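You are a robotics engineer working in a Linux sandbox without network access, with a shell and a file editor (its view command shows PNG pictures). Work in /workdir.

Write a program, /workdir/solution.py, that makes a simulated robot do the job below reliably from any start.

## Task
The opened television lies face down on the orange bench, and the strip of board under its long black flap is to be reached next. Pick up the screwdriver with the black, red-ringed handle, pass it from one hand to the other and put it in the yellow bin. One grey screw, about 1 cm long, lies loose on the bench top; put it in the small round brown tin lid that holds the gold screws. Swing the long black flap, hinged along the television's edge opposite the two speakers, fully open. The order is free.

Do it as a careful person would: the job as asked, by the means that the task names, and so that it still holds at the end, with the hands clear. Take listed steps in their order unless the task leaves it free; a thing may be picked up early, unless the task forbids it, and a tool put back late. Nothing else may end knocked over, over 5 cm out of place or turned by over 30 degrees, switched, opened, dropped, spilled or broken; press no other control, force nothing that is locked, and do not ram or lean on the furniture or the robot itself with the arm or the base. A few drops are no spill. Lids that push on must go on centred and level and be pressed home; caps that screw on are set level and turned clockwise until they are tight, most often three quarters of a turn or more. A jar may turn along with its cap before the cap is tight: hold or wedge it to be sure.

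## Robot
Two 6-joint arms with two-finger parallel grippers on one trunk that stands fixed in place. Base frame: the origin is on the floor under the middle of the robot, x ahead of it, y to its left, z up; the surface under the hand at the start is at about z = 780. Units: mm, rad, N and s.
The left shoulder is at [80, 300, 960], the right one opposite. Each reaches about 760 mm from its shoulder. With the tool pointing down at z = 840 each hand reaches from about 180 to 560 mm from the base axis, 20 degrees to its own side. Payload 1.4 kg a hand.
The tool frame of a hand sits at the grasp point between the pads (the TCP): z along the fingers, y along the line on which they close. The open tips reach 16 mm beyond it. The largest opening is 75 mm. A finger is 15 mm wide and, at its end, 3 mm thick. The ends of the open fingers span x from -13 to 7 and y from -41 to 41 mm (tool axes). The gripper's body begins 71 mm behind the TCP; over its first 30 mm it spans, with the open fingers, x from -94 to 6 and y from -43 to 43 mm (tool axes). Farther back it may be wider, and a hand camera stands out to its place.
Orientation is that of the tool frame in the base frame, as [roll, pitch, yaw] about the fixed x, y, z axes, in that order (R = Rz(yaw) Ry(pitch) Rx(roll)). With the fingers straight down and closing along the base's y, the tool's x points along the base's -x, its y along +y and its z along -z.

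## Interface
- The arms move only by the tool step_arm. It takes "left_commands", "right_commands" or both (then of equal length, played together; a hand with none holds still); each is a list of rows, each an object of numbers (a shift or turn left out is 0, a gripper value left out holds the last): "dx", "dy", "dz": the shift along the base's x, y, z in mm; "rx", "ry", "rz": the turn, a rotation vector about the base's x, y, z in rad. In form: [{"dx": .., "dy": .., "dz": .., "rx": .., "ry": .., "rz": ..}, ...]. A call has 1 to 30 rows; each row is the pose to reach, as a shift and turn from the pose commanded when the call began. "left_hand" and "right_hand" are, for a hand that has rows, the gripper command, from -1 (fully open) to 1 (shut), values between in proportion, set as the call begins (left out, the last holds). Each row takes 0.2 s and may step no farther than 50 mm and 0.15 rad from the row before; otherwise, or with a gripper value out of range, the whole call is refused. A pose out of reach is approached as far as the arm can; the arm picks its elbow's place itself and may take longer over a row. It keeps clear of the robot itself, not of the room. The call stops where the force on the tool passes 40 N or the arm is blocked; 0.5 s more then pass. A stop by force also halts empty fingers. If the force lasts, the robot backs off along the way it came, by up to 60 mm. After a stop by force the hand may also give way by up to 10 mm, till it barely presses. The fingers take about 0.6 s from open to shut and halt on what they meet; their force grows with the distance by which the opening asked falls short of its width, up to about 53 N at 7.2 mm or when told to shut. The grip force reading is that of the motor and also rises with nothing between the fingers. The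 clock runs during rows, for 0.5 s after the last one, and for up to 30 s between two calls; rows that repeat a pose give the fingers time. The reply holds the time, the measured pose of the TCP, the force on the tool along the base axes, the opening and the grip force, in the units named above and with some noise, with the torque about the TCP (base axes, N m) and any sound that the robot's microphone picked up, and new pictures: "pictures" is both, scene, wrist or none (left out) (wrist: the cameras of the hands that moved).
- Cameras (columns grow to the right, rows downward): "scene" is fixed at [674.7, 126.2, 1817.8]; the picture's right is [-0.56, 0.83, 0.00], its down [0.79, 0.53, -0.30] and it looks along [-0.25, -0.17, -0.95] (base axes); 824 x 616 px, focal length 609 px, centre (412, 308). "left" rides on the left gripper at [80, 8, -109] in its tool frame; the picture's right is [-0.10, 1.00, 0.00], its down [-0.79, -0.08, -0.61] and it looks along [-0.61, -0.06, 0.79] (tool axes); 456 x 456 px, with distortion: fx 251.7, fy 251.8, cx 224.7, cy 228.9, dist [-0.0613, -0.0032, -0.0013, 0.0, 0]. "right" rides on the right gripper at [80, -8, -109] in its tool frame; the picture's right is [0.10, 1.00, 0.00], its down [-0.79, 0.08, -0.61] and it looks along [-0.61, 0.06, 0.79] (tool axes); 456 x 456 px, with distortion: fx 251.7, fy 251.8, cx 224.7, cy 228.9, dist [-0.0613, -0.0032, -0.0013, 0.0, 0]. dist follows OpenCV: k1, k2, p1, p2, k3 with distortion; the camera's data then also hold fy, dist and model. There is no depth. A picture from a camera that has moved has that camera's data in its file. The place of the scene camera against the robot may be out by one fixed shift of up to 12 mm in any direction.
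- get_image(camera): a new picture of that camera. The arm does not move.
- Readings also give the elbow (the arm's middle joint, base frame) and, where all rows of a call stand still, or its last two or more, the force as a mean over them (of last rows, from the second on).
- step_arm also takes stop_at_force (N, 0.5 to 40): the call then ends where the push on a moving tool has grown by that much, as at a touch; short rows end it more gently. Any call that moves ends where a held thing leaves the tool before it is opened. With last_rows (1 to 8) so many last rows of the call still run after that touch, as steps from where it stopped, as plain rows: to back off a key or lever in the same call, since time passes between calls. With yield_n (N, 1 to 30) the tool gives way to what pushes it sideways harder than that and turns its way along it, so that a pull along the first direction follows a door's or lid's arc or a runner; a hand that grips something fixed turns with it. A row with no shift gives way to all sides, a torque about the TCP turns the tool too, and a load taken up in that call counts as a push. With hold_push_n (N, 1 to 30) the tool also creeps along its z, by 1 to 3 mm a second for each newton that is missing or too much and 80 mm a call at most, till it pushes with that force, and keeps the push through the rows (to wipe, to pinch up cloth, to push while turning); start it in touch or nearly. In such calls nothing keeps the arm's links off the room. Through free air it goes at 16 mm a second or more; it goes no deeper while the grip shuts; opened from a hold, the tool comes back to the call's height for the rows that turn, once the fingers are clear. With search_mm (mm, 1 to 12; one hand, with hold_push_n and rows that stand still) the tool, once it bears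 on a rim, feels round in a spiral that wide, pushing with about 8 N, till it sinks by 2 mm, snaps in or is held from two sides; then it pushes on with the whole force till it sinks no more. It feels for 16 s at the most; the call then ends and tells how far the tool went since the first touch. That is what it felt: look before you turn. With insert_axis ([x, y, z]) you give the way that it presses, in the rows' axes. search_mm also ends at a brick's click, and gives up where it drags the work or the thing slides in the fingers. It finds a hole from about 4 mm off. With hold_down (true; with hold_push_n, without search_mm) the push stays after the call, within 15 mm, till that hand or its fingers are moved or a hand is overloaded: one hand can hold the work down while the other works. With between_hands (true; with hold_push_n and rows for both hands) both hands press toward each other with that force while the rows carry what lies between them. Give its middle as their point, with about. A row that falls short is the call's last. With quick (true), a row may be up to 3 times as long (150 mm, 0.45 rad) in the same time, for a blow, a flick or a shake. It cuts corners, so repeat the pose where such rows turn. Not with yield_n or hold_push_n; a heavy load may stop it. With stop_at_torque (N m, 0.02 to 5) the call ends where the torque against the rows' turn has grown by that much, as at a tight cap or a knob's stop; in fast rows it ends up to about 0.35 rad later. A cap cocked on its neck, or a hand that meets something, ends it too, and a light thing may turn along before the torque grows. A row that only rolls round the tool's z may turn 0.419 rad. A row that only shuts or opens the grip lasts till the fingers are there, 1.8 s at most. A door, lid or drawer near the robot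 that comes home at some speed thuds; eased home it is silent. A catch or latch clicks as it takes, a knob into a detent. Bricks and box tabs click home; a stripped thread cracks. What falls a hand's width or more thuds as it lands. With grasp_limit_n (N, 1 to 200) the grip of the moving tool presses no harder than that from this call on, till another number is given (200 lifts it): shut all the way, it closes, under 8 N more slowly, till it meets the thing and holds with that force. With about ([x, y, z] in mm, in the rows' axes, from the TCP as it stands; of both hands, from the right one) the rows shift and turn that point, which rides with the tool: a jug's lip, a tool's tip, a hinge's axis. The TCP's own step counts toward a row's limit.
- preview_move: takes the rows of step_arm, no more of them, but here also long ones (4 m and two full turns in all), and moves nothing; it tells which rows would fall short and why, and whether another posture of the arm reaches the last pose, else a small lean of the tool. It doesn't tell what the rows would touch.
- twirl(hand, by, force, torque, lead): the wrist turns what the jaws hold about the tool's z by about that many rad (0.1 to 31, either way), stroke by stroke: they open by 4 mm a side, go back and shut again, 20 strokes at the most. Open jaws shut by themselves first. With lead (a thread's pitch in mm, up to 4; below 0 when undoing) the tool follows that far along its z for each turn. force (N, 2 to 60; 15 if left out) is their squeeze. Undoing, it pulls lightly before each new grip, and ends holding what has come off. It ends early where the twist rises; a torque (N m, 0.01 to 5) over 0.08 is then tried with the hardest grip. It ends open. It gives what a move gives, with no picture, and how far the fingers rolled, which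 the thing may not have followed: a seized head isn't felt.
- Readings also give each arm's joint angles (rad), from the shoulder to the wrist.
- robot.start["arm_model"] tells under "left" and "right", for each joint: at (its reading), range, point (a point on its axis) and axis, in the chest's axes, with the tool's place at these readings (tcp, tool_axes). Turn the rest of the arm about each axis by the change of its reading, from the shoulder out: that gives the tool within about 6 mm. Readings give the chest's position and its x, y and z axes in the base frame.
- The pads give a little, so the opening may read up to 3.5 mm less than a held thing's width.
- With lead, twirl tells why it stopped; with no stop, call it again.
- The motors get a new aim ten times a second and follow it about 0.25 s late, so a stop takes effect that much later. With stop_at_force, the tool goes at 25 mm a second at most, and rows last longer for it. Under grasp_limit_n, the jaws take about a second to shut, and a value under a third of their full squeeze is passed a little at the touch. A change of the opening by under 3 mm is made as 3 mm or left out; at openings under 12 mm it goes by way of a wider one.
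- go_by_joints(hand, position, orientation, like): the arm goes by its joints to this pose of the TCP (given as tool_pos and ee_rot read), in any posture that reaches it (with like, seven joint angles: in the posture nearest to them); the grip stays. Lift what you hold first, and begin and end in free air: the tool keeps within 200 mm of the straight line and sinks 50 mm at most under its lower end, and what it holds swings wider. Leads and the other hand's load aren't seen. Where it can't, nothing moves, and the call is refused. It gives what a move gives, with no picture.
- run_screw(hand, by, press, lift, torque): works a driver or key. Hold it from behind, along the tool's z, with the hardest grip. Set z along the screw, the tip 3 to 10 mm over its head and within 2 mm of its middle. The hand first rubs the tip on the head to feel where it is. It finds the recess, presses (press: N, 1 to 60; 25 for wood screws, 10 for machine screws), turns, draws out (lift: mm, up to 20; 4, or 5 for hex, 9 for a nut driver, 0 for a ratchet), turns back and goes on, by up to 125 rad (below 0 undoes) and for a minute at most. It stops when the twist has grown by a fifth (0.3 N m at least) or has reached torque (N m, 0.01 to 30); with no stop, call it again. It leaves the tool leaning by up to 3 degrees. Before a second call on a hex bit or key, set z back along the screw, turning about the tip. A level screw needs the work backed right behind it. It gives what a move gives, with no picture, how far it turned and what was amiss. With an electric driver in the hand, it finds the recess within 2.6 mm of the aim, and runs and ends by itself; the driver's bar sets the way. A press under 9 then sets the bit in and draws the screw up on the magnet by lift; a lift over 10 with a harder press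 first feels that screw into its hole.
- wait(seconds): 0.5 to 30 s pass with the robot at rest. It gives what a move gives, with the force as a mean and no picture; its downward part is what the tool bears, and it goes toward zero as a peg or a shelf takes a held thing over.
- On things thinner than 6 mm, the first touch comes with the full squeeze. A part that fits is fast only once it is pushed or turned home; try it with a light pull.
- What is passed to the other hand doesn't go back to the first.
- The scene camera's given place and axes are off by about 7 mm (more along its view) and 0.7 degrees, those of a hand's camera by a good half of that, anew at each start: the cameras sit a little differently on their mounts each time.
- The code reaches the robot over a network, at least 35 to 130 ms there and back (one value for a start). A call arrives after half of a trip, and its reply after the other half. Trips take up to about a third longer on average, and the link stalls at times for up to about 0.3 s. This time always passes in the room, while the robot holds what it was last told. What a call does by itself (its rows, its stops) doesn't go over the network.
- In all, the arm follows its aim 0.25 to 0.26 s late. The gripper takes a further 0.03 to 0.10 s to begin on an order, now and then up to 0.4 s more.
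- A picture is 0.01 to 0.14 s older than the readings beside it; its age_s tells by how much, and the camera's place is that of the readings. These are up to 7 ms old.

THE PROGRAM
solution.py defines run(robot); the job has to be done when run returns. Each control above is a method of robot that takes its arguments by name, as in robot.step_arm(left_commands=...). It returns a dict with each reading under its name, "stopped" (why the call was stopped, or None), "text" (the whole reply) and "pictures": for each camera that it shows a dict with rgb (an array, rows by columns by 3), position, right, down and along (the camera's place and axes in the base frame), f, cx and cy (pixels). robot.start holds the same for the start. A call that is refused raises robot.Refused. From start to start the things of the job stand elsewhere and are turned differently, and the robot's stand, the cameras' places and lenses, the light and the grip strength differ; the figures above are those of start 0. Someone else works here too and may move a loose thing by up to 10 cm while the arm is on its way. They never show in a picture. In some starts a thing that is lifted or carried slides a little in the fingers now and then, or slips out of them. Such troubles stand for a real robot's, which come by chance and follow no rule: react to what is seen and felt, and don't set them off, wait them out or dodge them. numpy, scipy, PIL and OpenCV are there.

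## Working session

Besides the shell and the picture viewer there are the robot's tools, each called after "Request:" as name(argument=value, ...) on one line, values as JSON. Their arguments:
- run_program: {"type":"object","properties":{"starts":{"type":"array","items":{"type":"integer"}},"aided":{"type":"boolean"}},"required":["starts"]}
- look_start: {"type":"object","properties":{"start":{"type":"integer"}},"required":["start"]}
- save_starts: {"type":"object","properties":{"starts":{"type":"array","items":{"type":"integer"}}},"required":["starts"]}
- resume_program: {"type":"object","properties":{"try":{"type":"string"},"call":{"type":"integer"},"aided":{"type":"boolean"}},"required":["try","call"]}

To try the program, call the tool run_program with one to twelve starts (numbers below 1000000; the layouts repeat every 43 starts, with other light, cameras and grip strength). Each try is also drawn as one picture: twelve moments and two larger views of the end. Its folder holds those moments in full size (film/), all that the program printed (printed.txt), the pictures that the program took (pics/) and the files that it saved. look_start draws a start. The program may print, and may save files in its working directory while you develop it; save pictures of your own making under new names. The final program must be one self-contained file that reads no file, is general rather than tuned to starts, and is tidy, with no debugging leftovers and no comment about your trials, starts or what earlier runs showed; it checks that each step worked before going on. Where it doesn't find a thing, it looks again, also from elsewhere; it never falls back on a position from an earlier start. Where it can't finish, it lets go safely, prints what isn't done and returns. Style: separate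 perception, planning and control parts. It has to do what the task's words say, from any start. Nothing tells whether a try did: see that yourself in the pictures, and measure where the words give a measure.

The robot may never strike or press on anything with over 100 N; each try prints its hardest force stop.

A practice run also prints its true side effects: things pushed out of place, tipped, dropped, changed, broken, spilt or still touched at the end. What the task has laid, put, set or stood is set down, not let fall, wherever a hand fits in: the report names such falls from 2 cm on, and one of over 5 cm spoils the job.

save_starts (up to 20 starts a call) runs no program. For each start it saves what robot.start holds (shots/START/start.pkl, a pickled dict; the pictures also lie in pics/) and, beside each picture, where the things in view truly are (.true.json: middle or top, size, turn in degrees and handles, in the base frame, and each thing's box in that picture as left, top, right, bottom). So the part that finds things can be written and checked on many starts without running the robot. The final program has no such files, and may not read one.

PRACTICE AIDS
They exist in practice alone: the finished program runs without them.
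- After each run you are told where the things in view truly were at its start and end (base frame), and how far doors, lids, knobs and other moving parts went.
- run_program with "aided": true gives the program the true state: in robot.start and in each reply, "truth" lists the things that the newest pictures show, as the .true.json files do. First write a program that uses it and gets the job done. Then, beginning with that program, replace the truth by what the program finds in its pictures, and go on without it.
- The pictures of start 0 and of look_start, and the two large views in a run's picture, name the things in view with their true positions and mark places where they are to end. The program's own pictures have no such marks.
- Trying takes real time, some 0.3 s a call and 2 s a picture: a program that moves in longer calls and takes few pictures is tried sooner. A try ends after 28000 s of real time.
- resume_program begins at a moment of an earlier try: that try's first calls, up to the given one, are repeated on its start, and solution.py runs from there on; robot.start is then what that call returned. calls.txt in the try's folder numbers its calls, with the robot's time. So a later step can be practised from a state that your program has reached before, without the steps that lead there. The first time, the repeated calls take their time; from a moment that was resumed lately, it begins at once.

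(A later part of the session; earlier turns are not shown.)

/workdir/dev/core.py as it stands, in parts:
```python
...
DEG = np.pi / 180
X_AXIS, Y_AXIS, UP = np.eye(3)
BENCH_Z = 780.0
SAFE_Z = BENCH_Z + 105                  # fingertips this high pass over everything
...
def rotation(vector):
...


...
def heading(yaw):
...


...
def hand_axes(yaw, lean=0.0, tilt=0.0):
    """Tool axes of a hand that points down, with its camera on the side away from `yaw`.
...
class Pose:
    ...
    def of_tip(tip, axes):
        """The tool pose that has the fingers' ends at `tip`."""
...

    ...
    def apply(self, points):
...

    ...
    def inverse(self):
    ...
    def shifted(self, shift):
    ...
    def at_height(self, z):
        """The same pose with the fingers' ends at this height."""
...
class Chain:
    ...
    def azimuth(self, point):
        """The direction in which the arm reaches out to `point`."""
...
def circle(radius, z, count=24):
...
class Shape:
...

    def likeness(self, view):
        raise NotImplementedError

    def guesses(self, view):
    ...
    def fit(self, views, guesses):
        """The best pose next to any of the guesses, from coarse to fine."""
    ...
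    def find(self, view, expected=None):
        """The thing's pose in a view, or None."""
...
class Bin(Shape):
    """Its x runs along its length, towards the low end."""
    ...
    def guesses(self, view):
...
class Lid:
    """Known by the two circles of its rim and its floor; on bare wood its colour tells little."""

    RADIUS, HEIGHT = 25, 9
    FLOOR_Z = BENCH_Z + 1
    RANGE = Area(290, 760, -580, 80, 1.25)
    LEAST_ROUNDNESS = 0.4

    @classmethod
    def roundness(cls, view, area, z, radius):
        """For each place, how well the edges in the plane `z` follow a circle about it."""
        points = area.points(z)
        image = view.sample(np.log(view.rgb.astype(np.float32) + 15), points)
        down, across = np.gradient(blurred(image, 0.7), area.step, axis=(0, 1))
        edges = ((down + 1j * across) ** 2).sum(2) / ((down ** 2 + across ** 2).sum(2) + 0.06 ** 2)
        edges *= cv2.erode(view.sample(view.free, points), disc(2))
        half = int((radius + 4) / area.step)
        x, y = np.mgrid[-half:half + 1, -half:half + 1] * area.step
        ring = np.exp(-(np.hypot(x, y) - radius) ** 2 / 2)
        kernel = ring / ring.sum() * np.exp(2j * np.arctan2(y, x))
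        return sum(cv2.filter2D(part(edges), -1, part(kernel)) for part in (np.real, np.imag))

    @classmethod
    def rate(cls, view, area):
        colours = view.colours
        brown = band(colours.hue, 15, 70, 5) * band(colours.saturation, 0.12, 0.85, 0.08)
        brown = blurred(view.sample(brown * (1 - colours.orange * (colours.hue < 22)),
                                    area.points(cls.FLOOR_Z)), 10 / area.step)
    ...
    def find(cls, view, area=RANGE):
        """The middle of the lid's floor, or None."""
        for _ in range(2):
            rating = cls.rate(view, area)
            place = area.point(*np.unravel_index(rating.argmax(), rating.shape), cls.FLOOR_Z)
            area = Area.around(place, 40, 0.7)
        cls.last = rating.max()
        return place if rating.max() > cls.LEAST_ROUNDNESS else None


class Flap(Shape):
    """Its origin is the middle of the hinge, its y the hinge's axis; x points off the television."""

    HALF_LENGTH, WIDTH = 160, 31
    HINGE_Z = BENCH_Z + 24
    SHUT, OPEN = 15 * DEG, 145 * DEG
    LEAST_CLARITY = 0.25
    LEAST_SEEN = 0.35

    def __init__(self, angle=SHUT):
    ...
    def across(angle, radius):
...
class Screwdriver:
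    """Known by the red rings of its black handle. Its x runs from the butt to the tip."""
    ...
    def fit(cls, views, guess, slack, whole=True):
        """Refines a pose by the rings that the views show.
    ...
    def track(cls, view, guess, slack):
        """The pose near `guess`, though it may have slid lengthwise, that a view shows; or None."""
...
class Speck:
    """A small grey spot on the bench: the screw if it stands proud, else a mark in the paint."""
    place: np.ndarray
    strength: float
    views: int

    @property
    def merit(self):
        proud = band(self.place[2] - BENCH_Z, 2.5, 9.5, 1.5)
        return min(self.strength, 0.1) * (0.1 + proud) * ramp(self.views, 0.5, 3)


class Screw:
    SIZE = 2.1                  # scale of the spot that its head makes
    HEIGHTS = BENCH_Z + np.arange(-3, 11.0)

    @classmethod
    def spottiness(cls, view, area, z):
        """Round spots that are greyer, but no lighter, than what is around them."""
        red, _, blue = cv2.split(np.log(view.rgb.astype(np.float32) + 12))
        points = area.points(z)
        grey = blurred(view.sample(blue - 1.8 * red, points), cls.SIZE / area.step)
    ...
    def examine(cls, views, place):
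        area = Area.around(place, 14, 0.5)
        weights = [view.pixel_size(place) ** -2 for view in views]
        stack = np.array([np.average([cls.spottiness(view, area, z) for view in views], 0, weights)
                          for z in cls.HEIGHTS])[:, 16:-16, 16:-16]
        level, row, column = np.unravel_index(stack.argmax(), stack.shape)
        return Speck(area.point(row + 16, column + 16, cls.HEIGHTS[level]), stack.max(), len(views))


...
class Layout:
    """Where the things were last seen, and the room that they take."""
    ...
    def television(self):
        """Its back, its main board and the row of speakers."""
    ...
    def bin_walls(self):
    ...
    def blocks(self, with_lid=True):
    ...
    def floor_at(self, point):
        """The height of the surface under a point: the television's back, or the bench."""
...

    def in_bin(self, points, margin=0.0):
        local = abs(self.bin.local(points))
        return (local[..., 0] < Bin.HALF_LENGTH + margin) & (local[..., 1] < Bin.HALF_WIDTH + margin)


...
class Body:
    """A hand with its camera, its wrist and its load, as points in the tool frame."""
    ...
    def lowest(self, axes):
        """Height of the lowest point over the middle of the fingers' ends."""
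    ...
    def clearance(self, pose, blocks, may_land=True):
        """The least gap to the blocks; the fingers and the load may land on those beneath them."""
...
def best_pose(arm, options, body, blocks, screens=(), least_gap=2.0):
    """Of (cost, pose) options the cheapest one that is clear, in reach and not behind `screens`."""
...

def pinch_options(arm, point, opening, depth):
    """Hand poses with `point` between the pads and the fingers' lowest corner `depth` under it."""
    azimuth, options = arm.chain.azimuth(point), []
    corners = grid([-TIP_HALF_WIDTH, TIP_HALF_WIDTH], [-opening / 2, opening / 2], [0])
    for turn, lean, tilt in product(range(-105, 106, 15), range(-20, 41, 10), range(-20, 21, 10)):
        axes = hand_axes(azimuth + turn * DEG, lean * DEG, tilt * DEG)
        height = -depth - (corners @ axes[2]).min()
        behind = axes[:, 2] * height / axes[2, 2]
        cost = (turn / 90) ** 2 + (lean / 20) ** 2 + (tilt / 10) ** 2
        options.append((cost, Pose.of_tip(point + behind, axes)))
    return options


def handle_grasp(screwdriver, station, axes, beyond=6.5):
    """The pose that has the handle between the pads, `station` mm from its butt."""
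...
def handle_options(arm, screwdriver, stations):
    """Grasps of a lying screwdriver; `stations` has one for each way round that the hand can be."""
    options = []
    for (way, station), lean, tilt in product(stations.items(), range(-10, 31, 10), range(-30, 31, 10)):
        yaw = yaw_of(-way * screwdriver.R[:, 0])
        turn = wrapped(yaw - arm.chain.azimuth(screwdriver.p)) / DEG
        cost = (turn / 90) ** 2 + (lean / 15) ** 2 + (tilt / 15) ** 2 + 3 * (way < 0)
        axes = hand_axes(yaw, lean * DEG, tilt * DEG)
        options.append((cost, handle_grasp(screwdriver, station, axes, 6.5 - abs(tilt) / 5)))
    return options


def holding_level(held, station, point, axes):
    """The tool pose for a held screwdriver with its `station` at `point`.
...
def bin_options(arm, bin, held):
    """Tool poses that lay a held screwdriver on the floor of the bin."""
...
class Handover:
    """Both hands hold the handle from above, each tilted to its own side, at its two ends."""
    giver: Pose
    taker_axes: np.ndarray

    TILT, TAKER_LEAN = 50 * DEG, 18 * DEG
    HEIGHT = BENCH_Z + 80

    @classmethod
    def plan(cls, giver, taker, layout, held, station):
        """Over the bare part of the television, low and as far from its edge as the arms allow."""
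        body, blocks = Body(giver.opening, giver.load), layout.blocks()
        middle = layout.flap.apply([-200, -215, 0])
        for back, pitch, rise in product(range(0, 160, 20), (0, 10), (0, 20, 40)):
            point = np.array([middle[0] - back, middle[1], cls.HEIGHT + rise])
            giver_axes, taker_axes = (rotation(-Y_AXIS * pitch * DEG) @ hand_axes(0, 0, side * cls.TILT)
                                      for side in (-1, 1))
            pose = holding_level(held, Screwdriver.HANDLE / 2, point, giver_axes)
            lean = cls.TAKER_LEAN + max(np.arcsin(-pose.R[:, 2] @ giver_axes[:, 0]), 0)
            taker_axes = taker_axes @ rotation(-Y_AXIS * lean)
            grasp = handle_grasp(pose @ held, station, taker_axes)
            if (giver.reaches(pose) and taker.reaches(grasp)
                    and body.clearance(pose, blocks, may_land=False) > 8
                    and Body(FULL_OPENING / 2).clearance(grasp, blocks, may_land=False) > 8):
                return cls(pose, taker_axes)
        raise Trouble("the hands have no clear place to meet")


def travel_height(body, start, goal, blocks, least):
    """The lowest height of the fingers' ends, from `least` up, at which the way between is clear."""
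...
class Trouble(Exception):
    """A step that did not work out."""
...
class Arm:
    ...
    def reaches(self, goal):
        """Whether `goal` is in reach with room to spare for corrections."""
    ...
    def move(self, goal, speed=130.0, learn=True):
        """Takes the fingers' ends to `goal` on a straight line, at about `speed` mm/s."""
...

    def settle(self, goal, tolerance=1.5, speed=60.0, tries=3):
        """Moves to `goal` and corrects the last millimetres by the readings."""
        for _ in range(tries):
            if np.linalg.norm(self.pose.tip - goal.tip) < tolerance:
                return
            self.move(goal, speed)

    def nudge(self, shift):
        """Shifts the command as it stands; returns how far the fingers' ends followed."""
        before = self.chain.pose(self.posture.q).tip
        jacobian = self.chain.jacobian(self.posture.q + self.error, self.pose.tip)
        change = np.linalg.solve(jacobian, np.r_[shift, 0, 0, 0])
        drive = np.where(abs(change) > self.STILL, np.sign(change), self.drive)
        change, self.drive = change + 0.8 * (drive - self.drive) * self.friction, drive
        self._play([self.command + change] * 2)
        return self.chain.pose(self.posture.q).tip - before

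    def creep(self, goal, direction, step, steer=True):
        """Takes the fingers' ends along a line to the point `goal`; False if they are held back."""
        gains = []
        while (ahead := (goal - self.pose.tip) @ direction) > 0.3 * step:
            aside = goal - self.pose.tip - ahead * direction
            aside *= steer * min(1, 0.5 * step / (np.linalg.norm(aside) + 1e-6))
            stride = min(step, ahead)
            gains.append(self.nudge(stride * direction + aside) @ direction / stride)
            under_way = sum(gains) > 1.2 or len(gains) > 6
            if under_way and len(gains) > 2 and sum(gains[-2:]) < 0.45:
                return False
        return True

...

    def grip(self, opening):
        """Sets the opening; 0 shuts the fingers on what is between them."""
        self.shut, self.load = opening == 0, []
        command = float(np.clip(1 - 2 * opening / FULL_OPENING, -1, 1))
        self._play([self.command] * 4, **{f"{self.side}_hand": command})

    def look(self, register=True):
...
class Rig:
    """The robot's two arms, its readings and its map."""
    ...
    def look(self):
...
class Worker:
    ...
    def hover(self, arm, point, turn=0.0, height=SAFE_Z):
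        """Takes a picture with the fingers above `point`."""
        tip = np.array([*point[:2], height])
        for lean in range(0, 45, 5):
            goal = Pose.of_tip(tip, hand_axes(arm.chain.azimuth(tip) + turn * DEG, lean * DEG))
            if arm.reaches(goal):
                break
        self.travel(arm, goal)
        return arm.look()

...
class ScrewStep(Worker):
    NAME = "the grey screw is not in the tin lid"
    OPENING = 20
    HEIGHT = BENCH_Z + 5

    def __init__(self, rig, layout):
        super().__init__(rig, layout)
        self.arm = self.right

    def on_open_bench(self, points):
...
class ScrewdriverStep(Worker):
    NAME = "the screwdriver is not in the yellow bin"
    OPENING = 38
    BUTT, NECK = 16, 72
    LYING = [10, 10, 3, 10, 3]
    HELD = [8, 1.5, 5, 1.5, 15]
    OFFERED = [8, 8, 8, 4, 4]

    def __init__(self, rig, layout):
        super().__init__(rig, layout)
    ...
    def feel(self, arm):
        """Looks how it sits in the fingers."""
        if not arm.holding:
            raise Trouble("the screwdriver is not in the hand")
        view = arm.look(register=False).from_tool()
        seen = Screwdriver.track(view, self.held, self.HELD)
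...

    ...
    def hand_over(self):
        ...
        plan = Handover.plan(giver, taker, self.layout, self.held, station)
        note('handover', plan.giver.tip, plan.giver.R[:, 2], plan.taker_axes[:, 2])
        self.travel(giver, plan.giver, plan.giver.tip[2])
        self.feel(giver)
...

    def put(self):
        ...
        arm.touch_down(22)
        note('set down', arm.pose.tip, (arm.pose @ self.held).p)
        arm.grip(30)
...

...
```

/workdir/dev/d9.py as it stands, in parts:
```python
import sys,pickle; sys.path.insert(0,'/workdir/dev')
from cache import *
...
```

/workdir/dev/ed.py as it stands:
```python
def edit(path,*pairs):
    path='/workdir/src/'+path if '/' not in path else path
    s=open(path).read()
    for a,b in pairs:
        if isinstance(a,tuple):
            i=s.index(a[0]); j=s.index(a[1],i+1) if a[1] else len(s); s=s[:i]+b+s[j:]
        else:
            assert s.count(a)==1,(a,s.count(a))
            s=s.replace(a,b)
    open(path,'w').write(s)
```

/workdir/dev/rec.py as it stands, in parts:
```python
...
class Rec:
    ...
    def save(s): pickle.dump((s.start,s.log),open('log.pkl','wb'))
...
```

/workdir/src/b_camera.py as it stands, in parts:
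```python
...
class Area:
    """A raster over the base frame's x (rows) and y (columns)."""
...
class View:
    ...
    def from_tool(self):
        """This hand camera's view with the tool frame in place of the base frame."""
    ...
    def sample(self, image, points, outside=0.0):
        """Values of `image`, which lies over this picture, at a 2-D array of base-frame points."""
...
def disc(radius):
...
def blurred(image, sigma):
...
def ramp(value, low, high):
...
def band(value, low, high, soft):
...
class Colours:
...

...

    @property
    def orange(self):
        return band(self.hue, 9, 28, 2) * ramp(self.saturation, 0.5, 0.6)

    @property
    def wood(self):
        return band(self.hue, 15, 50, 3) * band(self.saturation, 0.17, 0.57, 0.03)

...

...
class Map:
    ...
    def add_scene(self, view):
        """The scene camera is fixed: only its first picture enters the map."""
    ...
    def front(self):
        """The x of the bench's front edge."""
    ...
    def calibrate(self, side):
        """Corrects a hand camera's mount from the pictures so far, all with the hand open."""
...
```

View /workdir/v/m.png

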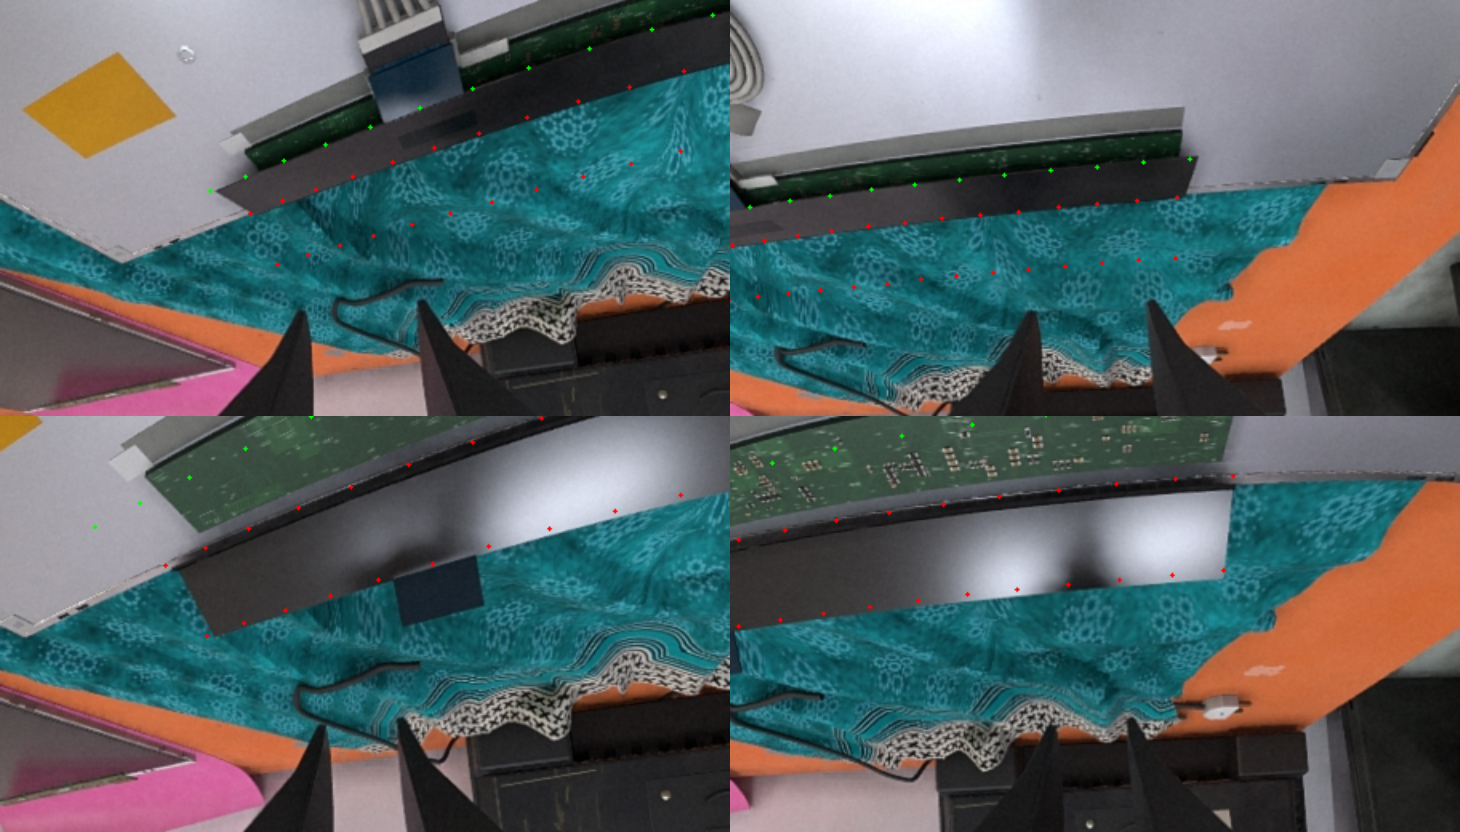

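```bash
cd /workdir && cat > src/f_job.py <<'E'


# =================================================================================================
# The job
# =================================================================================================

def note(*words):
    print(*words)


class Step:
    """A part of the job. Each attempt goes on from whatever state the last one left."""

    UNDONE: str
    ATTEMPTS = 8
    MOVED = 12.0                # a thing found this far from its known place has been moved

    def __init__(self, rig, layout):
        self.rig, self.layout = rig, layout
        self.left, self.right = rig.arms
        self.failures = 0

    def attempt(self):
        raise NotImplementedError

    def run(self):
        """Whether the step got done. The hands end empty either way."""
        while self.failures < self.ATTEMPTS:
            if succeeds(self.attempt):
                return True
            self.failures += 1
            succeeds(self.recover)
        for arm in self.rig.arms:
            if arm.holding:
                succeeds(self.let_go, arm)
        return False

    def recover(self):
        for arm in self.rig.arms:
            if not arm.holding:
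                if arm.shut:
                    arm.grip(15)
                self.rise(arm)

    def resting_pose(self, arm, place):
        """The tool pose in which the load lies on the surface at `place`."""
        return Pose.of_tip(place, hand_axes(arm.chain.azimuth(place)))

    def let_go(self, arm):
        """Sets the load down on a free spot."""
        pose = self.resting_pose(arm, self.layout.free_spot(arm.side))
        self.travel(arm, pose.shifted(15 * UP))
        arm.touch_down(30)
        arm.grip(arm.opening + 12)
        self.rise(arm)

    def rise(self, arm, height=SAFE_Z):
        if arm.pose.tip[2] < height - 6:
            arm.move(arm.pose.at_height(height), 90)

    def travel(self, arm, goal, height=SAFE_Z):
        self.rise(arm, height)
        arm.move(goal.at_height(max(height, goal.tip[2])))
        if goal.tip[2] < height - 1:
            arm.move(goal, 90)

    def hover(self, arm, point, turn=0.0, height=SAFE_Z):
        """Takes a picture with the fingers above `point`."""
        self.travel(arm, hover_pose(arm, np.array([*point[:2], height]), turn * DEG))
        return arm.look()

    def park(self, arm):
        side = 1 if arm is self.left else -1
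        pose = Pose(np.array([260.0, side * 470, 990]), hand_axes(side * 40 * DEG))
        if np.linalg.norm(arm.pose.p - pose.p) > 30:
            self.travel(arm, pose)

    def bench_row(self, depth):
        """Points to hover over, along the bare part of the bench, `depth` mm behind its front."""
        return [(self.rig.map.front + depth, y) for y in (-40, -140, -240, -340)]

    def fresh_angle(self):
        """A turn of the hand that differs from attempt to attempt, to see things from elsewhere."""
        return (0, 35, -35)[self.failures % 3]

    def looks(self, arm, points):
        """Views one after the other: the scene camera's, then the hand's from above the points."""
        yield self.rig.look()
        for point in points:
            yield self.hover(arm, point, self.fresh_angle())

    def update_bin(self, view):
        pose = Bin().find(view, self.layout.bin)
        if pose is not None:
            self.layout.bin = pose
        return pose is not None

    def update_lid(self, view):
        place = Lid.find(view)
        if place is not None:
            self.layout.lid = place
        return place is not None

    def seek(self, update, name):
        """Looks over the bench till `update` has found its thing."""
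        points = self.bench_row(100) + self.bench_row(230)[::-1]
        if not any(map(update, self.looks(self.right, points))):
            raise Trouble(f"the {name} is nowhere to be seen")

    def check_bin_stays(self):
        before = self.layout.bin
        self.update_bin(self.rig.look())
        if np.linalg.norm(self.layout.bin.p - before.p) > self.MOVED:
            raise Trouble("the bin has been moved")


def succeeds(action, *arguments):
    try:
        action(*arguments)
    except (Trouble, np.linalg.LinAlgError, cv2.error) as trouble:
        print(f"Trouble: {trouble}")
        return False
    return True


class Survey(Step):
    """Ties both hands' cameras to the map and finds the large things."""

    UNDONE = "the bench could not be surveyed, so nothing is done"
    ATTEMPTS = 3
    SPOTS = {"left": [(450, 250, 0), (450, 120, 45), (560, 200, -15), (470, 50, 60)],
             "right": [(490, -40, -10), (420, -20, 15), (520, -120, 25), (430, -100, -35)]}

    def attempt(self):
        for arm in self.rig.arms:
            self.park(arm)
        scene = self.rig.look()
        for arm in self.rig.arms:
            if arm.side not in self.rig.map.calibrated:
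                for x, y, turn in self.SPOTS[arm.side]:
                    self.hover(arm, (x, y), turn, SAFE_Z + 20)
                self.rig.map.calibrate(arm.side)
                self.park(arm)
        scene = self.rig.map.add_scene(scene)
        self.layout.flap = Flap().find(scene) or self.seek_flap(scene)
        if not self.update_bin(scene):
            self.seek(self.update_bin, "bin")
        self.update_lid(scene)
        note('layout', self.layout.flap.p, self.layout.bin.p, self.layout.lid, self.left.error / DEG, self.right.error / DEG)

    def seek_flap(self, scene):
        views = [self.hover(self.left, (610, y), self.fresh_angle(), SAFE_Z + 90) for y in (170, 370)]
        self.park(self.left)
        views.append(scene)
        sighting = Flap().fit(views, [guess for view in views for guess in Flap().guesses(view)])
        if sighting.clarity < Flap.LEAST_CLARITY / 2:
            raise Trouble("the flap is nowhere to be seen")
        return sighting.pose


class ScrewStep(Step):
    UNDONE = "the grey screw is not in the tin lid"
    ATTEMPTS = 10
    OPENING, RELEASE = 20, 10
    CARRY_Z = BENCH_Z + 28

    def __init__(self, rig, layout):
        super().__init__(rig, layout)
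        self.arm = self.right
        self.misses = []                # where the fingers have shut on nothing
        self.was_held = False

    def attempt(self):
        if self.layout.lid is None:
            self.seek(self.update_lid, "lid")
        if not self.arm.holding:
            if self.was_held and self.is_in_lid():
                return
            self.pick(self.search())
        self.put()
        if not self.is_in_lid():
            raise Trouble("the screw is not seen in the lid")

    def search(self):
        """The likeliest speck on the bench."""
        area, views, best = Area(self.rig.map.front, 720, -540, 80, 1.0), [], None
        for order, depth in ((1, 50), (-1, 160), (1, 260)):
            views += [self.hover(self.arm, point, self.fresh_angle())
                      for point in self.bench_row(depth)[::order]]
            if len(views) > 4:
                scene = self.rig.look()
                self.update_bin(scene)
                self.update_lid(scene)
                specks = Screw.specks(views + [scene], area, [self.layout.bin.apply(Bin.corners)],
                                      self.layout.on_open_bench)
                specks.sort(key=self.promise, reverse=True)
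                note('specks', *[f"{s.place.round()} s{s.strength:.3f} v{s.views} b{s.bare:.2f} {self.promise(s):.3f};" for s in specks[:4]])
                best = max(specks, key=self.promise, default=None)
                if best and self.promise(best) > Speck.SURE:
                    break
        if best is None:
            raise Trouble("the screw is nowhere to be seen")
        return best

    def promise(self, speck):
        misses = sum(np.linalg.norm((speck.place - miss)[:2]) < 6 for miss in self.misses)
        return speck.merit * 0.4 ** misses

    def pick(self, speck):
        arm, layout = self.arm, self.layout
        place = np.array([*speck.place[:2], BENCH_Z + Screw.HEAD_HEIGHT])
        grasp = best_pose(arm, pinch_options(arm, place - UP, self.OPENING, 4), Body(self.OPENING),
                          layout.blocks(), layout.bin_walls())
        note('grasp', grasp.tip, grasp.R[:, 2], grasp.yaw / DEG, Body(self.OPENING).clearance(grasp, layout.blocks()))
        arm.grip(self.OPENING)
        self.travel(arm, grasp.at_height(SAFE_Z))
        self.check_bin_stays()
        arm.move(grasp.shifted(50 * UP), 90)
        for height, reach in ((22, 8), (10, 5)):
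            seen, strength = Screw.spot(arm.look(), place, reach)
            note('aim', arm.pose.tip, seen, round(strength, 3))
            if strength < 0.3 * speck.strength:
                self.misses.append(place)
                raise Trouble("the screw is not where it was seen")
            grasp, place = grasp.shifted(seen - place), seen
            arm.move(grasp.shifted(height * UP), 60)
        if not arm.touch_down(20, grasp.tip):
            raise Trouble("the fingers did not find the bench")
        note('in tool', arm.pose.local(place), 'lowest', arm.pose.tip[2] + Body(self.OPENING).lowest(arm.pose.R))
        arm.look(register=False)
        arm.grip(0)
        note('opening', arm.opening)
        if not (arm.holding and arm.opening < Screw.LENGTH):
            self.misses.append(place)
            arm.grip(self.OPENING)
            raise Trouble("the fingers shut beside the screw")
        self.was_held = True
        arm.move(arm.pose.shifted(22 * UP), 40, learn=False)

    def put(self):
        arm, layout = self.arm, self.layout
        self.update_bin(self.rig.look())
        body, options = Body(self.RELEASE), pinch_options(arm, layout.lid + 4 * UP, self.RELEASE, 4)
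        release = best_pose(arm, options, body, layout.blocks(with_lid=False), layout.bin_walls())
        height = travel_height(body, arm.pose, release, layout.blocks(), self.CARRY_Z)
        note('release', release.tip, release.R[:, 2], release.yaw / DEG, height)
        self.travel(arm, release.at_height(height), height)
        self.check_bin_stays()
        for rise in (22, 13):
            if not arm.holding:
                raise Trouble("the screw has slipped out")
            expected, layout.lid = layout.lid, None
            if not self.update_lid(arm.look()) or np.linalg.norm(layout.lid - expected) > 2 * self.MOVED:
                raise Trouble("the lid is not where it was seen")
            note('lid', layout.lid, Lid.last, arm.opening)
            release = release.shifted(layout.lid - expected)
            arm.move(release.shifted(rise * UP), 50)
        arm.touch_down(18, release.tip)
        note('at', arm.pose.tip - release.tip)
        arm.look(register=False)
        if not arm.holding or arm.pose.tip[2] > release.tip[2] + Lid.HEIGHT:
            raise Trouble("the screw did not get down into the lid")
        arm.grip(self.RELEASE)
        arm.move(arm.pose.shifted(45 * UP), 50)

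    def is_in_lid(self):
        for turn in (None, 30, -30):
            if turn is None and np.linalg.norm(self.arm.pose.tip - self.layout.lid) < 70:
                view = self.arm.look()
            else:
                view = self.hover(self.arm, self.layout.lid, turn or 0)
            if self.update_lid(view):
                strength = Lid.greyness(view, self.layout.lid)
                note('grey in lid', round(strength, 3))
                if strength > Lid.LEAST_GREYNESS:
                    return True
        return False


class ScrewdriverStep(Step):
    """The left hand picks it up by one end of its handle, and the right hand takes the other."""

    UNDONE = "the screwdriver is not in the yellow bin"
    OPENING, TAKING, RELEASE = 34, 42, 28
    BUTT, WAIST, NECK = 16, 44, 72      # places to hold it, from its butt
    LYING = [10, 10, 3, 10, 3]          # how far its pose may be off (see Screwdriver.fit)
    HELD = [8, 1.5, 5, 1.5, 15]
    OFFERED = [8, 8, 8, 4, 4]

    def __init__(self, rig, layout):
        super().__init__(rig, layout)
        self.held = None                # its pose in the frame of the tool that holds it
        self.passed = False

    def attempt(self):
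        if not (self.left.holding or self.right.holding):
            arm = self.right if self.passed else self.left
            pose = self.locate(arm)
            if self.passed and self.is_in_bin(pose):
                return
            self.pick(arm, pose)
        if self.left.holding:
            self.hand_over()
        self.put()
        pose = self.spot(self.right.look())
        if pose is None or not self.is_in_bin(pose):
            raise Trouble("the screwdriver is not seen in the bin")

    def is_in_bin(self, pose):
        note('lies', self.layout.bin.local(pose.apply([[0, 0, 0], [Screwdriver.LENGTH, 0, 0]])).ravel())
        return self.layout.in_bin(pose.apply([[5, 0, 0], [Screwdriver.HANDLE, 0, 0]])).all()

    def spot(self, view):
        """Its pose, if this view shows it lying on the television or on the bench."""
        for floor in (Layout.TELEVISION_TOP, BENCH_Z):
            pose = Screwdriver.find(view, floor + Screwdriver.RADIUS)
            if pose is not None:
                middle = pose.apply(self.WAIST * X_AXIS)
                ray = middle - view.pose.p
                rise = self.layout.floor_at(middle) + Screwdriver.RADIUS - middle[2]
                return pose.shifted(ray * rise / ray[2])
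        return None

    def locate(self, arm):
        """Its pose as the hand's camera sees it."""
        for other in self.rig.arms:
            self.park(other)
        scene = self.rig.look()
        self.update_bin(scene)
        self.update_lid(scene)
        rough = self.spot(scene)
        points = [rough.apply(self.WAIST * X_AXIS) + 20 * X_AXIS] if rough else []
        points += [self.layout.flap.apply([across, -220, 0]) for across in (-220, -110)]
        if arm is self.right:
            points += [self.layout.bin.p] + self.bench_row(100) + self.bench_row(230)[::-1]
        for point in points:
            pose = self.spot(self.hover(arm, point, self.fresh_angle()))
            if pose is not None:
                return pose
        raise Trouble("the screwdriver is nowhere to be seen")

    def hold(self, arm, held):
        self.held = held
        arm.load = [held.apply(piece) for piece in Screwdriver.PIECES]

    def clasp(self, arm, pose):
        """Shuts the fingers on the handle, which comes to lie midway between them."""
        held = arm.pose.inverse() @ pose
        arm.grip(0)
        note('  clasp', held.p, arm.opening)
        if not Screwdriver.RADIUS < arm.opening < 2.5 * Screwdriver.RADIUS:
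            arm.grip(self.TAKING)
            raise Trouble("the fingers missed the screwdriver's handle")
        self.hold(arm, Screwdriver.pose(held.p * [1, 0, 1], held.R[:, 0] * [1, 0, 1]))

    def inspect(self, arm):
        """Looks how it sits in the fingers."""
        seen = Screwdriver.track(arm.look(register=False).from_tool(), self.held, self.HELD)
        note('  inspect', arm.opening, self.held.p, seen and (seen.p, seen.R[:, 0] * 57.3, Screwdriver.last))
        if not arm.holding:
            raise Trouble("the screwdriver has slipped out")
        self.hold(arm, seen or self.held)

    def pick(self, arm, pose):
        stations = {1: self.NECK, -1: self.WAIST} if self.passed else {1: self.BUTT, -1: self.NECK}
        grasp = best_pose(arm, handle_options(arm, pose, stations), Body(self.OPENING),
                          self.layout.blocks())
        note('sd', pose.p, pose.yaw / DEG, 'grasp', grasp.tip, grasp.R[:, 2], grasp.yaw / DEG)
        arm.grip(self.OPENING)
        self.travel(arm, grasp.at_height(SAFE_Z))
        views = []
        for rise in (35, 10):
            views.append(arm.look())
            seen = Screwdriver.track(views[-1], pose, self.LYING)
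            if seen is None or np.linalg.norm(seen.p - pose.p) > self.MOVED:
                raise Trouble("the screwdriver is not where it was seen")
            seen = Screwdriver.fit(views, seen, self.LYING)
            note('  seen', seen.p, seen.yaw / DEG, seen.R[2, 0] / DEG)
            grasp, pose = seen @ pose.inverse() @ grasp, seen
            arm.move(grasp.shifted(rise * UP), 60)
        arm.creep(grasp.tip, -UP, 3)
        note('  at', arm.pose.tip - grasp.tip)
        if arm.pose.tip[2] > grasp.tip[2] + 4:
            raise Trouble("the fingers did not get down beside the screwdriver")
        self.clasp(arm, pose)
        arm.move(arm.pose.shifted(30 * UP), 50)
        self.inspect(arm)

    def hand_over(self):
        giver, taker = self.left, self.right
        if not taker.holding:
            station = self.NECK if self.held.R[0, 0] > 0 else self.BUTT
            plan = Handover.plan(giver, taker, self.layout, self.held, station)
            height = travel_height(Body(giver.opening, giver.load), giver.pose, plan.giver,
                                   self.layout.blocks(), plan.giver.tip[2])
            note('handover', plan.giver.tip, plan.giver.R[:, 2], plan.taker_axes[:, 2], height)
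            self.travel(giver, plan.giver, height)
            self.inspect(giver)
            try:
                self.take(station, plan.taker_axes)
            except Trouble:
                self.back_off(taker)
                self.park(taker)
                raise
        self.passed = True
        giver.grip(self.OPENING)
        self.back_off(giver)
        self.park(giver)

    def take(self, station, axes):
        giver, taker = self.left, self.right
        pose = giver.pose @ self.held
        taker.grip(self.TAKING)
        self.travel(taker, handle_grasp(pose, station, axes, -55))
        for beyond in (-18, 8, 9):
            seen = Screwdriver.track(taker.look(register=False), pose, self.OFFERED)
            note('  offered', pose.p, seen and (seen.p - pose.p, seen.R[:, 0] * 57.3, Screwdriver.last))
            if seen is None or not giver.holding:
                raise Trouble("the right hand does not see the screwdriver in the left")
            pose = seen
            taker.settle(handle_grasp(pose, station, axes, beyond), 2.5)
        self.clasp(taker, pose)

    def back_off(self, arm):
        arm.move(arm.pose.shifted(-60 * arm.pose.R[:, 2]), 60)

    def plan_release(self):
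        arm, layout = self.right, self.layout
        body = Body(self.RELEASE, arm.load)
        release = best_pose(arm, bin_options(arm, layout.bin, self.held), body, layout.blocks())
        note('release', release.tip, release.R[:, 2], release.yaw / DEG, body.clearance(release, layout.blocks()))
        return release, max(BENCH_Z + Bin.HEIGHT + 20 - body.lowest(release.R), arm.pose.tip[2])

    def put(self):
        arm, layout = self.right, self.layout
        self.inspect(arm)
        self.update_bin(self.rig.look())
        release, height = self.plan_release()
        self.travel(arm, release.at_height(height), height)
        self.inspect(arm)
        expected, view = layout.bin, arm.look()
        sighting = Bin().fit([view, self.rig.look()], [expected])
        note('bin', expected.p, expected.yaw / DEG, sighting.pose.p, sighting.pose.yaw / DEG, sighting.clarity, sighting.seen)
        if sighting.clarity < Bin.LEAST_CLARITY or np.linalg.norm(sighting.pose.p - expected.p) > self.MOVED:
            self.seek(self.update_bin, "bin")
            raise Trouble("the bin is not where it was seen")
        layout.bin = sighting.pose
        release, height = self.plan_release()
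        arm.move(release.at_height(height), 60)
        arm.move(release.shifted(12 * UP), 60)
        arm.touch_down(24)
        note('set down', arm.pose.tip - release.tip, (arm.pose @ self.held).p)
        if not arm.holding or arm.pose.tip[2] > release.tip[2] + 15:
            raise Trouble("the screwdriver did not get down into the bin")
        arm.grip(self.RELEASE)
        self.rise(arm)

    def resting_pose(self, arm, place):
        return holding_level(self.held, self.WAIST, place + Screwdriver.RADIUS * UP,
                             hand_axes(arm.chain.azimuth(place)))


class FlapStep(Step):
    """The left hand lies on its side; its lower fingertip slips under the flap and sweeps it round."""

    UNDONE = "the flap is not fully open"
    ATTEMPTS = 4
    OPENING = 24
    STATION = 50                        # along the hinge, clear of the ribbon cable
    RADIUS = 22
    BACK = Layout.TELEVISION_TOP - Flap.HINGE_Z
    ENTRIES = (7.5, 6.0, 9.0, 7.5)      # heights over the television's back, one for each attempt
    NEARLY_OPEN = Flap.OPEN - 13 * DEG

    def __init__(self, rig, layout):
        super().__init__(rig, layout)
        self.arm = self.left
        self.level = 0.0                # how much higher the television is than it was seen
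        self.touched = False

    def attempt(self):
        if not self.touched:
            self.locate()
        self.feel_level()
        try:
            self.slip_under()
            self.sweep()
        finally:
            self.withdraw()
        if not Flap.is_open([self.hover(self.arm, self.layout.flap.apply([15, 0, 0]))], self.layout.flap):
            raise Trouble("the flap is not seen open")

    def locate(self):
        for arm in self.rig.arms:
            self.park(arm)
        scene = self.rig.look()
        rough = Flap().find(scene, self.layout.flap) or self.layout.flap
        views = [self.hover(self.arm, rough.apply([-30, along, 0])) for along in (-90, 110)]
        sighting = Flap().fit(views + [scene], [rough])
        note('flap', self.layout.flap.p, rough.p, '->', sighting.pose.p, sighting.pose.yaw / DEG, sighting.clarity, sighting.seen)
        self.layout.flap = sighting.pose

    def hook(self, across, height):
        """The tool pose with the lower fingertip at this place beside the hinge."""
        flap = self.layout.flap
        axes = hand_axes(flap.yaw - 90 * DEG, 0, 45 * DEG)
        fingertip = flap.apply([across, self.STATION, height + self.level])
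        return Pose.of_tip(fingertip + axes[:, 1] * (self.OPENING / 2 + 1.2), axes)

    def fingertip(self):
        """Where the lower fingertip is, in the flap's axes, from its place on the hinge."""
        return (self.arm.pose.tip - self.hook(0, 0).tip) @ self.layout.flap.R

    def feel_level(self):
        arm = self.arm
        arm.grip(self.OPENING)
        self.travel(arm, self.hook(-58, self.BACK + 30))
        arm.look()
        arm.move(self.hook(-58, self.BACK + 12), 40)
        if not arm.touch_down(22):
            raise Trouble("the finger did not find the television's back")
        arm.look()
        excess = self.fingertip()[2] - 1 - self.BACK
        note('level', excess, self.fingertip())
        if abs(excess) > 6:
            raise Trouble("the finger stopped short of the television's back")
        self.level += excess

    def slip_under(self):
        arm, outward = self.arm, self.layout.flap.R[:, 0]
        height = self.BACK + self.ENTRIES[self.failures]
        arm.move(self.hook(-54, height), 40)
        arm.creep(self.hook(-40, height).tip, outward, 4)
        arm.look()
        note('in', self.fingertip(), arm.force)
        if not arm.creep(self.hook(-self.RADIUS, height).tip, outward, 3):
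            raise Trouble("the finger did not get under the flap")

    def sweep(self):
        """Goes round the hinge till the flap's stop holds the finger back."""
        self.touched, angle, stalls, track = True, -np.inf, 0, []
        for _ in range(30):
            x, _, z = now = self.fingertip()
            before, angle = angle, np.arctan2(z, -x)
            late = angle > self.NEARLY_OPEN
            stalled = angle - before < 4 * DEG
            stalls = stalls + 1 if stalled else 0
            track.append(f"{angle / DEG:.0f}/{np.hypot(x, z):.0f}")
            if (late and stalls >= 2) or angle > Flap.OPEN + 15 * DEG:
                note('arc', *track)
                return
            if stalls > 6:
                break
            goal = Flap.across(angle + (8 if late else 13) * DEG, np.hypot(x, z) if late else self.RADIUS)
            self.arm.nudge(self.layout.flap.R @ (goal - now))
        note('arc', *track)
        raise Trouble("the flap does not give")

    def withdraw(self):
        self.arm.move(self.arm.pose.shifted(-30 * self.arm.pose.R[:, 2]), 40, learn=False)
        self.rise(self.arm)


def run(robot):
    rig, layout = Rig(robot), Layout()
    survey = Survey(rig, layout)
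    undone = [survey]
    if survey.run():
        steps = [kind(rig, layout) for kind in (ScrewStep, ScrewdriverStep, FlapStep)]
        undone = [step for step in steps if not step.run()]
    for arm in rig.arms:
        succeeds(survey.park, arm)
    for step in undone:
        print(f"Not done: {step.UNDONE}.")
    if not undone:
        print("Done.")
E
python3 - <<'E'
import sys; sys.path.insert(0,'/workdir/dev')
from ed import edit
edit('e_control.py',
(('    def settle(','    def nudge('),'''    def settle(self, goal, tolerance):
        if np.linalg.norm(self.pose.tip - goal.tip) > tolerance:
            self.move(goal, 50)

'''),
(('    def creep(','    def grip('),'''    def creep(self, goal, direction, step):
        """Takes the fingers' ends along a line to the point `goal`; False if they are held back."""
        gains = []
        while (ahead := (goal - self.pose.tip) @ direction) > 0.3 * step:
            aside = goal - self.pose.tip - ahead * direction
            aside *= np.clip(np.linalg.norm(aside) - 0.8, 0, 0.5 * step) / (np.linalg.norm(aside) + 1e-6)
            stride = max(min(step, ahead), step / 2)
            gains.append(self.nudge(stride * direction + aside) @ direction / stride)
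            under_way = sum(gains) > 1.2 or len(gains) > 6
            if under_way and len(gains) > 2 and sum(gains[-2:]) < 0.45:
                note('    held back', np.round(gains, 1))
                return False
        return True

    def touch_down(self, most, above=None):
        """Sinks, towards the point `above` if given, till something holds the hand back (True)."""
        tip = self.pose.tip
        x, y, _ = tip if above is None else above
        return not self.creep(np.array([x, y, tip[2] - most]), -UP, self.TOUCH_STEP)

'''))
edit('d_planning.py',
('''    def in_bin(self, points, margin=0.0):
        local = abs(self.bin.local(points))
        return (local[..., 0] < Bin.HALF_LENGTH + margin) & (local[..., 1] < Bin.HALF_WIDTH + margin)
''','''    def in_bin(self, points):
        local = abs(self.bin.local(points))
        return (local[..., 0] < Bin.HALF_LENGTH) & (local[..., 1] < Bin.HALF_WIDTH)

    def on_open_bench(self, points):
        """Which points lie to the right of the television, and neither in the lid nor the bin."""
        clear = (self.flap.local(points)[..., 1] < -277) & ~self.in_bin(points)
        return clear & (np.linalg.norm((points - self.lid)[..., :2], axis=-1) > Lid.RADIUS + 2)

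    def free_spot(self):
        """A place that both hands reach: the bare corner of the television's back."""
        return self.flap.apply([-220, -215, self.TELEVISION_TOP - Flap.HINGE_Z])
'''),
('def pinch_options(','''def hover_pose(arm, tip, turn):
    """A pose that looks down from `tip`, turned by `turn` if the arm can, and as upright as it can."""
    for share, lean in product((1, 0), range(0, 55, 5)):
        pose = Pose.of_tip(tip, hand_axes(arm.chain.azimuth(tip) + share * turn, lean * DEG))
        if arm.reaches(pose):
            return pose
    return Pose.of_tip(tip - 60 * heading(arm.chain.azimuth(tip)), pose.R)


def pinch_options('''),
('(lean / 15) ** 2 + (tilt / 15) ** 2 + 3','(lean / 12) ** 2 + (tilt / 15) ** 2 + 3'),
('TILT, TAKER_LEAN = 50 * DEG, 18 * DEG\n    HEIGHT = BENCH_Z + 80','TILT, TAKER_LEAN = 55 * DEG, 25 * DEG\n    HEIGHT = BENCH_Z + 68'),
('''            lean = cls.TAKER_LEAN + max(np.arcsin(-pose.R[:, 2] @ giver_axes[:, 0]), 0)
            taker_axes = taker_axes @ rotation(-Y_AXIS * lean)
''','''            taker_axes = taker_axes @ rotation(-Y_AXIS * cls.TAKER_LEAN)
'''),
('''may_land=False) > 8
''','''may_land=False) > 12
'''),
('may_land=False) > 8):','may_land=False) > 12):'))
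edit('f_job.py',('free_spot(arm.side)','free_spot()'))
edit('c_things.py',
('    LEAST_ROUNDNESS = 0.4\n','    LEAST_ROUNDNESS = 0.4\n    LEAST_GREYNESS = 0.05\n'),
('''        return place if rating.max() > cls.LEAST_ROUNDNESS else None
''','''        return place if rating.max() > cls.LEAST_ROUNDNESS else None

    @classmethod
    def greyness(cls, view, place):
        """How much the greyest spot in the lid stands out from the brown and the gold."""
        red, _, blue = cv2.split(np.log(view.colours.rgb + 0.05))
        points = Area.around(place, cls.RADIUS + 5, 0.5).points(cls.FLOOR_Z + 4)
        inside = np.linalg.norm((points - place)[..., :2], axis=-1) < cls.RADIUS - 3
        inside &= cv2.erode(view.sample(view.free, points), disc(5)) > 0
        grey = blurred(view.sample(blue - red, points), 2.5)[inside]
        return float(grey.max() - np.median(grey)) if inside.any() else 0.0
'''),
('''    def likeness(self, view):
        red, green, _ =''','''    @classmethod
    def is_open(cls, views, pose):
        """When open, it hides the cloth that lies behind the television."""
        points = pose.apply([[cls.across(cls.OPEN, radius) + y * Y_AXIS for y in range(-150, 151, 5)]
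                             for radius in (20, 23, 26)])
        seen = sum(view.sample(view.free, points).sum() for view in views)
        cloth = sum(view.sample(view.colours.teal * view.free, points).sum() for view in views)
        note('flap seen', seen, cloth)
        return cloth < 0.3 * seen

    def likeness(self, view):
        red, green, _ ='''),
('''    views: int

''','''    views: int
    bare: float             # share of the bench's own colours around it

    SURE = 0.1

'''),
('''        return min(self.strength, 0.1) * (0.1 + proud) * ramp(self.views, 0.5, 3)''',
'''        return (min(self.strength, 0.12) * (0.1 + proud) * ramp(self.views, 0.5, 3)
                * ramp(self.bare, 0.4, 0.9))'''),
('''    SIZE = 2.1 ''','''    LENGTH, HEAD_HEIGHT = 10, 5
    SIZE = 2.1 '''),
('''        return Speck(area.point(row + 16, column + 16, cls.HEIGHTS[level]), stack.max(), len(views))''',
'''        place = area.point(row + 16, column + 16, cls.HEIGHTS[level])
        around = (np.vstack([circle(7, BENCH_Z), circle(10, BENCH_Z)]) + place * [1, 1, 0])[None]
        bare = np.max([view.sample(view.colours.bench, around)[0] for view in views], 0).mean()
        return Speck(place, stack.max(), len(views), float(bare))'''))
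edit('b_camera.py',
('''    @property
    def yellow(self):''','''    @property
    def bench(self):
        """Paint or wood, in light or shade."""
        return band(self.hue, 3, 60, 3) * ramp(self.saturation, 0.08, 0.16)

    @property
    def yellow(self):'''))
E
cat > dev/x3.py <<'E'


import sys; sys.path.insert(0,'/workdir/dev')
from rec import Rec
np.set_printoptions(precision=1,suppress=True,linewidth=200,legacy='1.25')
work=run
def run(robot):
    r=Rec(robot)
    try: work(r)
    finally:
        r.save()
E
dev/build.sh dev/x3.py; python3 -m pyflakes dev/core.py 2>/dev/null | head
```

```text
(no output)
```

Request:
run_program(starts=[3])

```text
start 3: the program ran to its end; ended at 283 s after 182 calls; force stops 0; side effects: none; picture: runs/014_start3/film.png
truly, at the start (base frame, mm): black cross-head screwdriver middle [437.0, 36.0, 807.0], turned -150.0 degrees; salvage bin middle [448.0, -426.0, 817.0], turned 112.0 degrees; spare screw middle [432.0, -267.0, 784.0], turned -75.0 degrees; tin lid middle [572.0, -217.0, 784.0], turned 88.0 degrees; source board cover middle [638.0, 261.0, 808.0], turned to -0.0 degrees (shut 0.0, open 130.0); speaker lead plug middle [396.0, 285.0, 808.0], turned 170.0 degrees; key lead middle [388.0, 296.0, 802.0]; key lead plug middle [434.0, 289.0, 808.0], turned 169.0 degrees; left speaker lead middle [364.0, 312.0, 806.0]; backlight lead plug middle [455.0, 291.0, 808.0], turned 170.0 degrees; tape over the leads middle [445.0, 320.0, 800.0], its own corners [[410.0, 304.0, 799.0], [484.0, 320.0, 799.0], [481.0, 336.0, 799.0], [406.0, 320.0, 799.0]], 100% lying open; board screw middle [387.0, 238.0, 804.0], turned -85.0 degrees; right speaker lead middle [377.0, 232.0, 803.0]; tape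 on the bracket middle [350.0, 242.0, 801.0], its own corners [[338.0, 281.0, 801.0], [345.0, 201.0, 801.0], [363.0, 203.0, 801.0], [355.0, 283.0, 801.0]], 100% lying open; left speaker middle [327.0, 354.0, 813.0], turned -85.0 degrees; television bezel middle [483.0, 252.0, 789.0], turned -85.0 degrees
truly, at the end (base frame, mm): black cross-head screwdriver middle [453.0, -427.0, 790.0], turned -160.0 degrees; salvage bin middle [448.0, -426.0, 817.0], turned 111.0 degrees; tin lid middle [572.0, -217.0, 784.0], turned 88.0 degrees; source board cover middle [673.0, 265.0, 813.0], turned to 130.0 degrees (shut 0.0, open 130.0); left speaker middle [332.0, 356.0, 813.0], turned -85.0 degrees; backlight lead middle [415.0, 419.0, 801.0]; tape on the backlight lead middle [425.0, 452.0, 799.0], its own corners [[393.0, 433.0, 799.0], [462.0, 455.0, 799.0], [457.0, 471.0, 799.0], [388.0, 450.0, 799.0]], 100% lying open; left speaker lead middle [368.0, 314.0, 806.0]; key lead middle [392.0, 299.0, 802.0]; tape over the leads middle [450.0, 322.0, 800.0], its own corners [[415.0, 306.0, 799.0], [489.0, 322.0, 799.0], [486.0, 338.0, 799.0], [411.0, 322.0, 799.0]], 100% lying open; key lead plug middle [439.0, 291.0, 808.0], turned 168.0 degrees; tape on the bracket middle [355.0, 245.0, 801.0], its own corners [[342.0, 284.0, 801.0], [349.0, 204.0, 801.0], [367.0, 205.0, 801.0], [360.0, 285.0, 801.0]], 100% lying open; key and sensor board middle [323.0, 239.0, 795.0], turned -85.0 degrees; right speaker lead middle [381.0, 235.0, 803.0]; television bezel middle [487.0, 254.0, 789.0], turned -85.0 degrees; opened television middle [494.0, 255.0, 801.0], turned -85.0 degrees
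truly, parts that move: source board cover turns from 0 (shut) to 130 (open) degrees: -0 at the start, -0 to 130 on the way, 130 at the end
.8963950357713
opening 4.3
release [ 568.  -218.   783.2] [ 0.3  0.1 -0.9] -170.836410376812 808.0
lid [ 564.9 -217.6  781. ] 0.74143636 4.3
lid [ 564.9 -217.6  781. ] 0.6922958 4.3
    held back [1.7 1.1 0.7 1.4 0.5 0.9 0.1 0. ]
at [ 0.6 -0.7  3.1]
grey in lid 0.286
sd [487.3  68.3 808.8] -150.08034127882897 grasp [474.4  60.9 802.3] [ 0.2  0.1 -1. ] -150.08034127882897
  seen [486.6  68.9 809.5] -149.3479290343998 -1.1587003869255272
  seen [486.7  69.  809.7] -149.22762640914414 -2.2458999195746645
  at [0.1 0.6 0.4]
  clasp [-15.3  -0.5  12.4] 17.2
  inspect 17.2 [-15.3  -0.   12.4] (array([-15.9,  -0.4,  11.9]), array([ 56.4,  -0.6, -10.3]), (array([1, 2, 3]), array([0.3, 0.4, 0.3]), 1.8))
handover [497.6  28.1 843.5] [ 0.2 -0.8 -0.6] [ 0.4  0.7 -0.5] 843.5362091462948
  inspect 17.2 [-15.9  -0.4  11.9] (array([-16.5,  -2.1,  10.7]), array([56.6, -0.1, -8.7]), (array([1, 2, 3]), array([1.7, 0.9, 0.1]), 3.6))
  offered [512.4  34.6 847.2] (array([-3.6,  1.4,  0.4]), array([-57.3,   0.3,  -0.7]), (array([1, 2, 3]), array([0.1, 0.1, 0.2]), 5.2))
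  offered [508.8  36.  847.6] (array([-2.2, -0.1,  0.8]), array([-57.3,   0.9,  -0.9]), (array([1, 2, 3]), array([0.4, 0.8, 0.3]), 2.9))
  offered [506.6  35.9 848.4] (array([-1.9, -0.2,  1.2]), array([-57.3,   1. ,  -1.8]), (array([1, 2, 3]), array([0.3, 0.8, 0.3]), 3.1))
  clasp [-65.7   2.2  35.9] 14.5
  inspect 14.5 [-65.7   0.   35.9] (array([-69.7,   2.2,  38.5]), array([ 53.3,  -1. , -21.1]), (array([1, 2, 3]), array([0.9, 1. , 0.5]), 6.6))
release [ 435.1 -432.8  787.8] [ 0.3  0.1 -0.9] -158.96848496827243 11.56794754114591
  inspect 14.5 [-69.7   2.2  38.5] (array([-67.7,   0.4,  39.4]), array([ 52.5,  -0.5, -22.9]), (array([0, 1, 2, 3]), array([0.6, 0.6, 1.2, 0.4]), 4.6))
bin [ 442.7 -428.7  780. ] 22.017332157819528 [ 443.6 -427.1  780. ] 21.670589292652544 0.610884528193287 0.8499870300292969
release [ 437.2 -429.5  786.9] [ 0.4  0.1 -0.9] -158.80386151176953 10.520200105491064
    held back [1.  1.1 0.7 1.6 0.4 0.6 0.5 0.5 0.6 0.  0.1]
set down [ 2.6 -0.6 -1.3] [ 506.1 -404.1  792.7]
lies [ 73.1  -2.7   9.2 -55.9  -1.4  10.1]
flap [647.  266.1 804. ] [645.9 268.1 804. ] -> [643.1 267.9 804. ] 5.6464968822846915 0.5120575709732637 0.7743054628372192
    held back [ 0.8  1.4  0.7  0.1 -0.1]
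level 2.1049868114733954 [-58.3  -0.   -1.9]
in [-40.9   0.3   3. ] [-3.9 -0.2  1.1]
arc 4/23 9/22 21/21 33/22 42/22 60/24 75/25 89/23 103/21 116/23 130/23 143/23 144/27 150/25 150/30 151/33
flap seen 183 0.0
Done.
```

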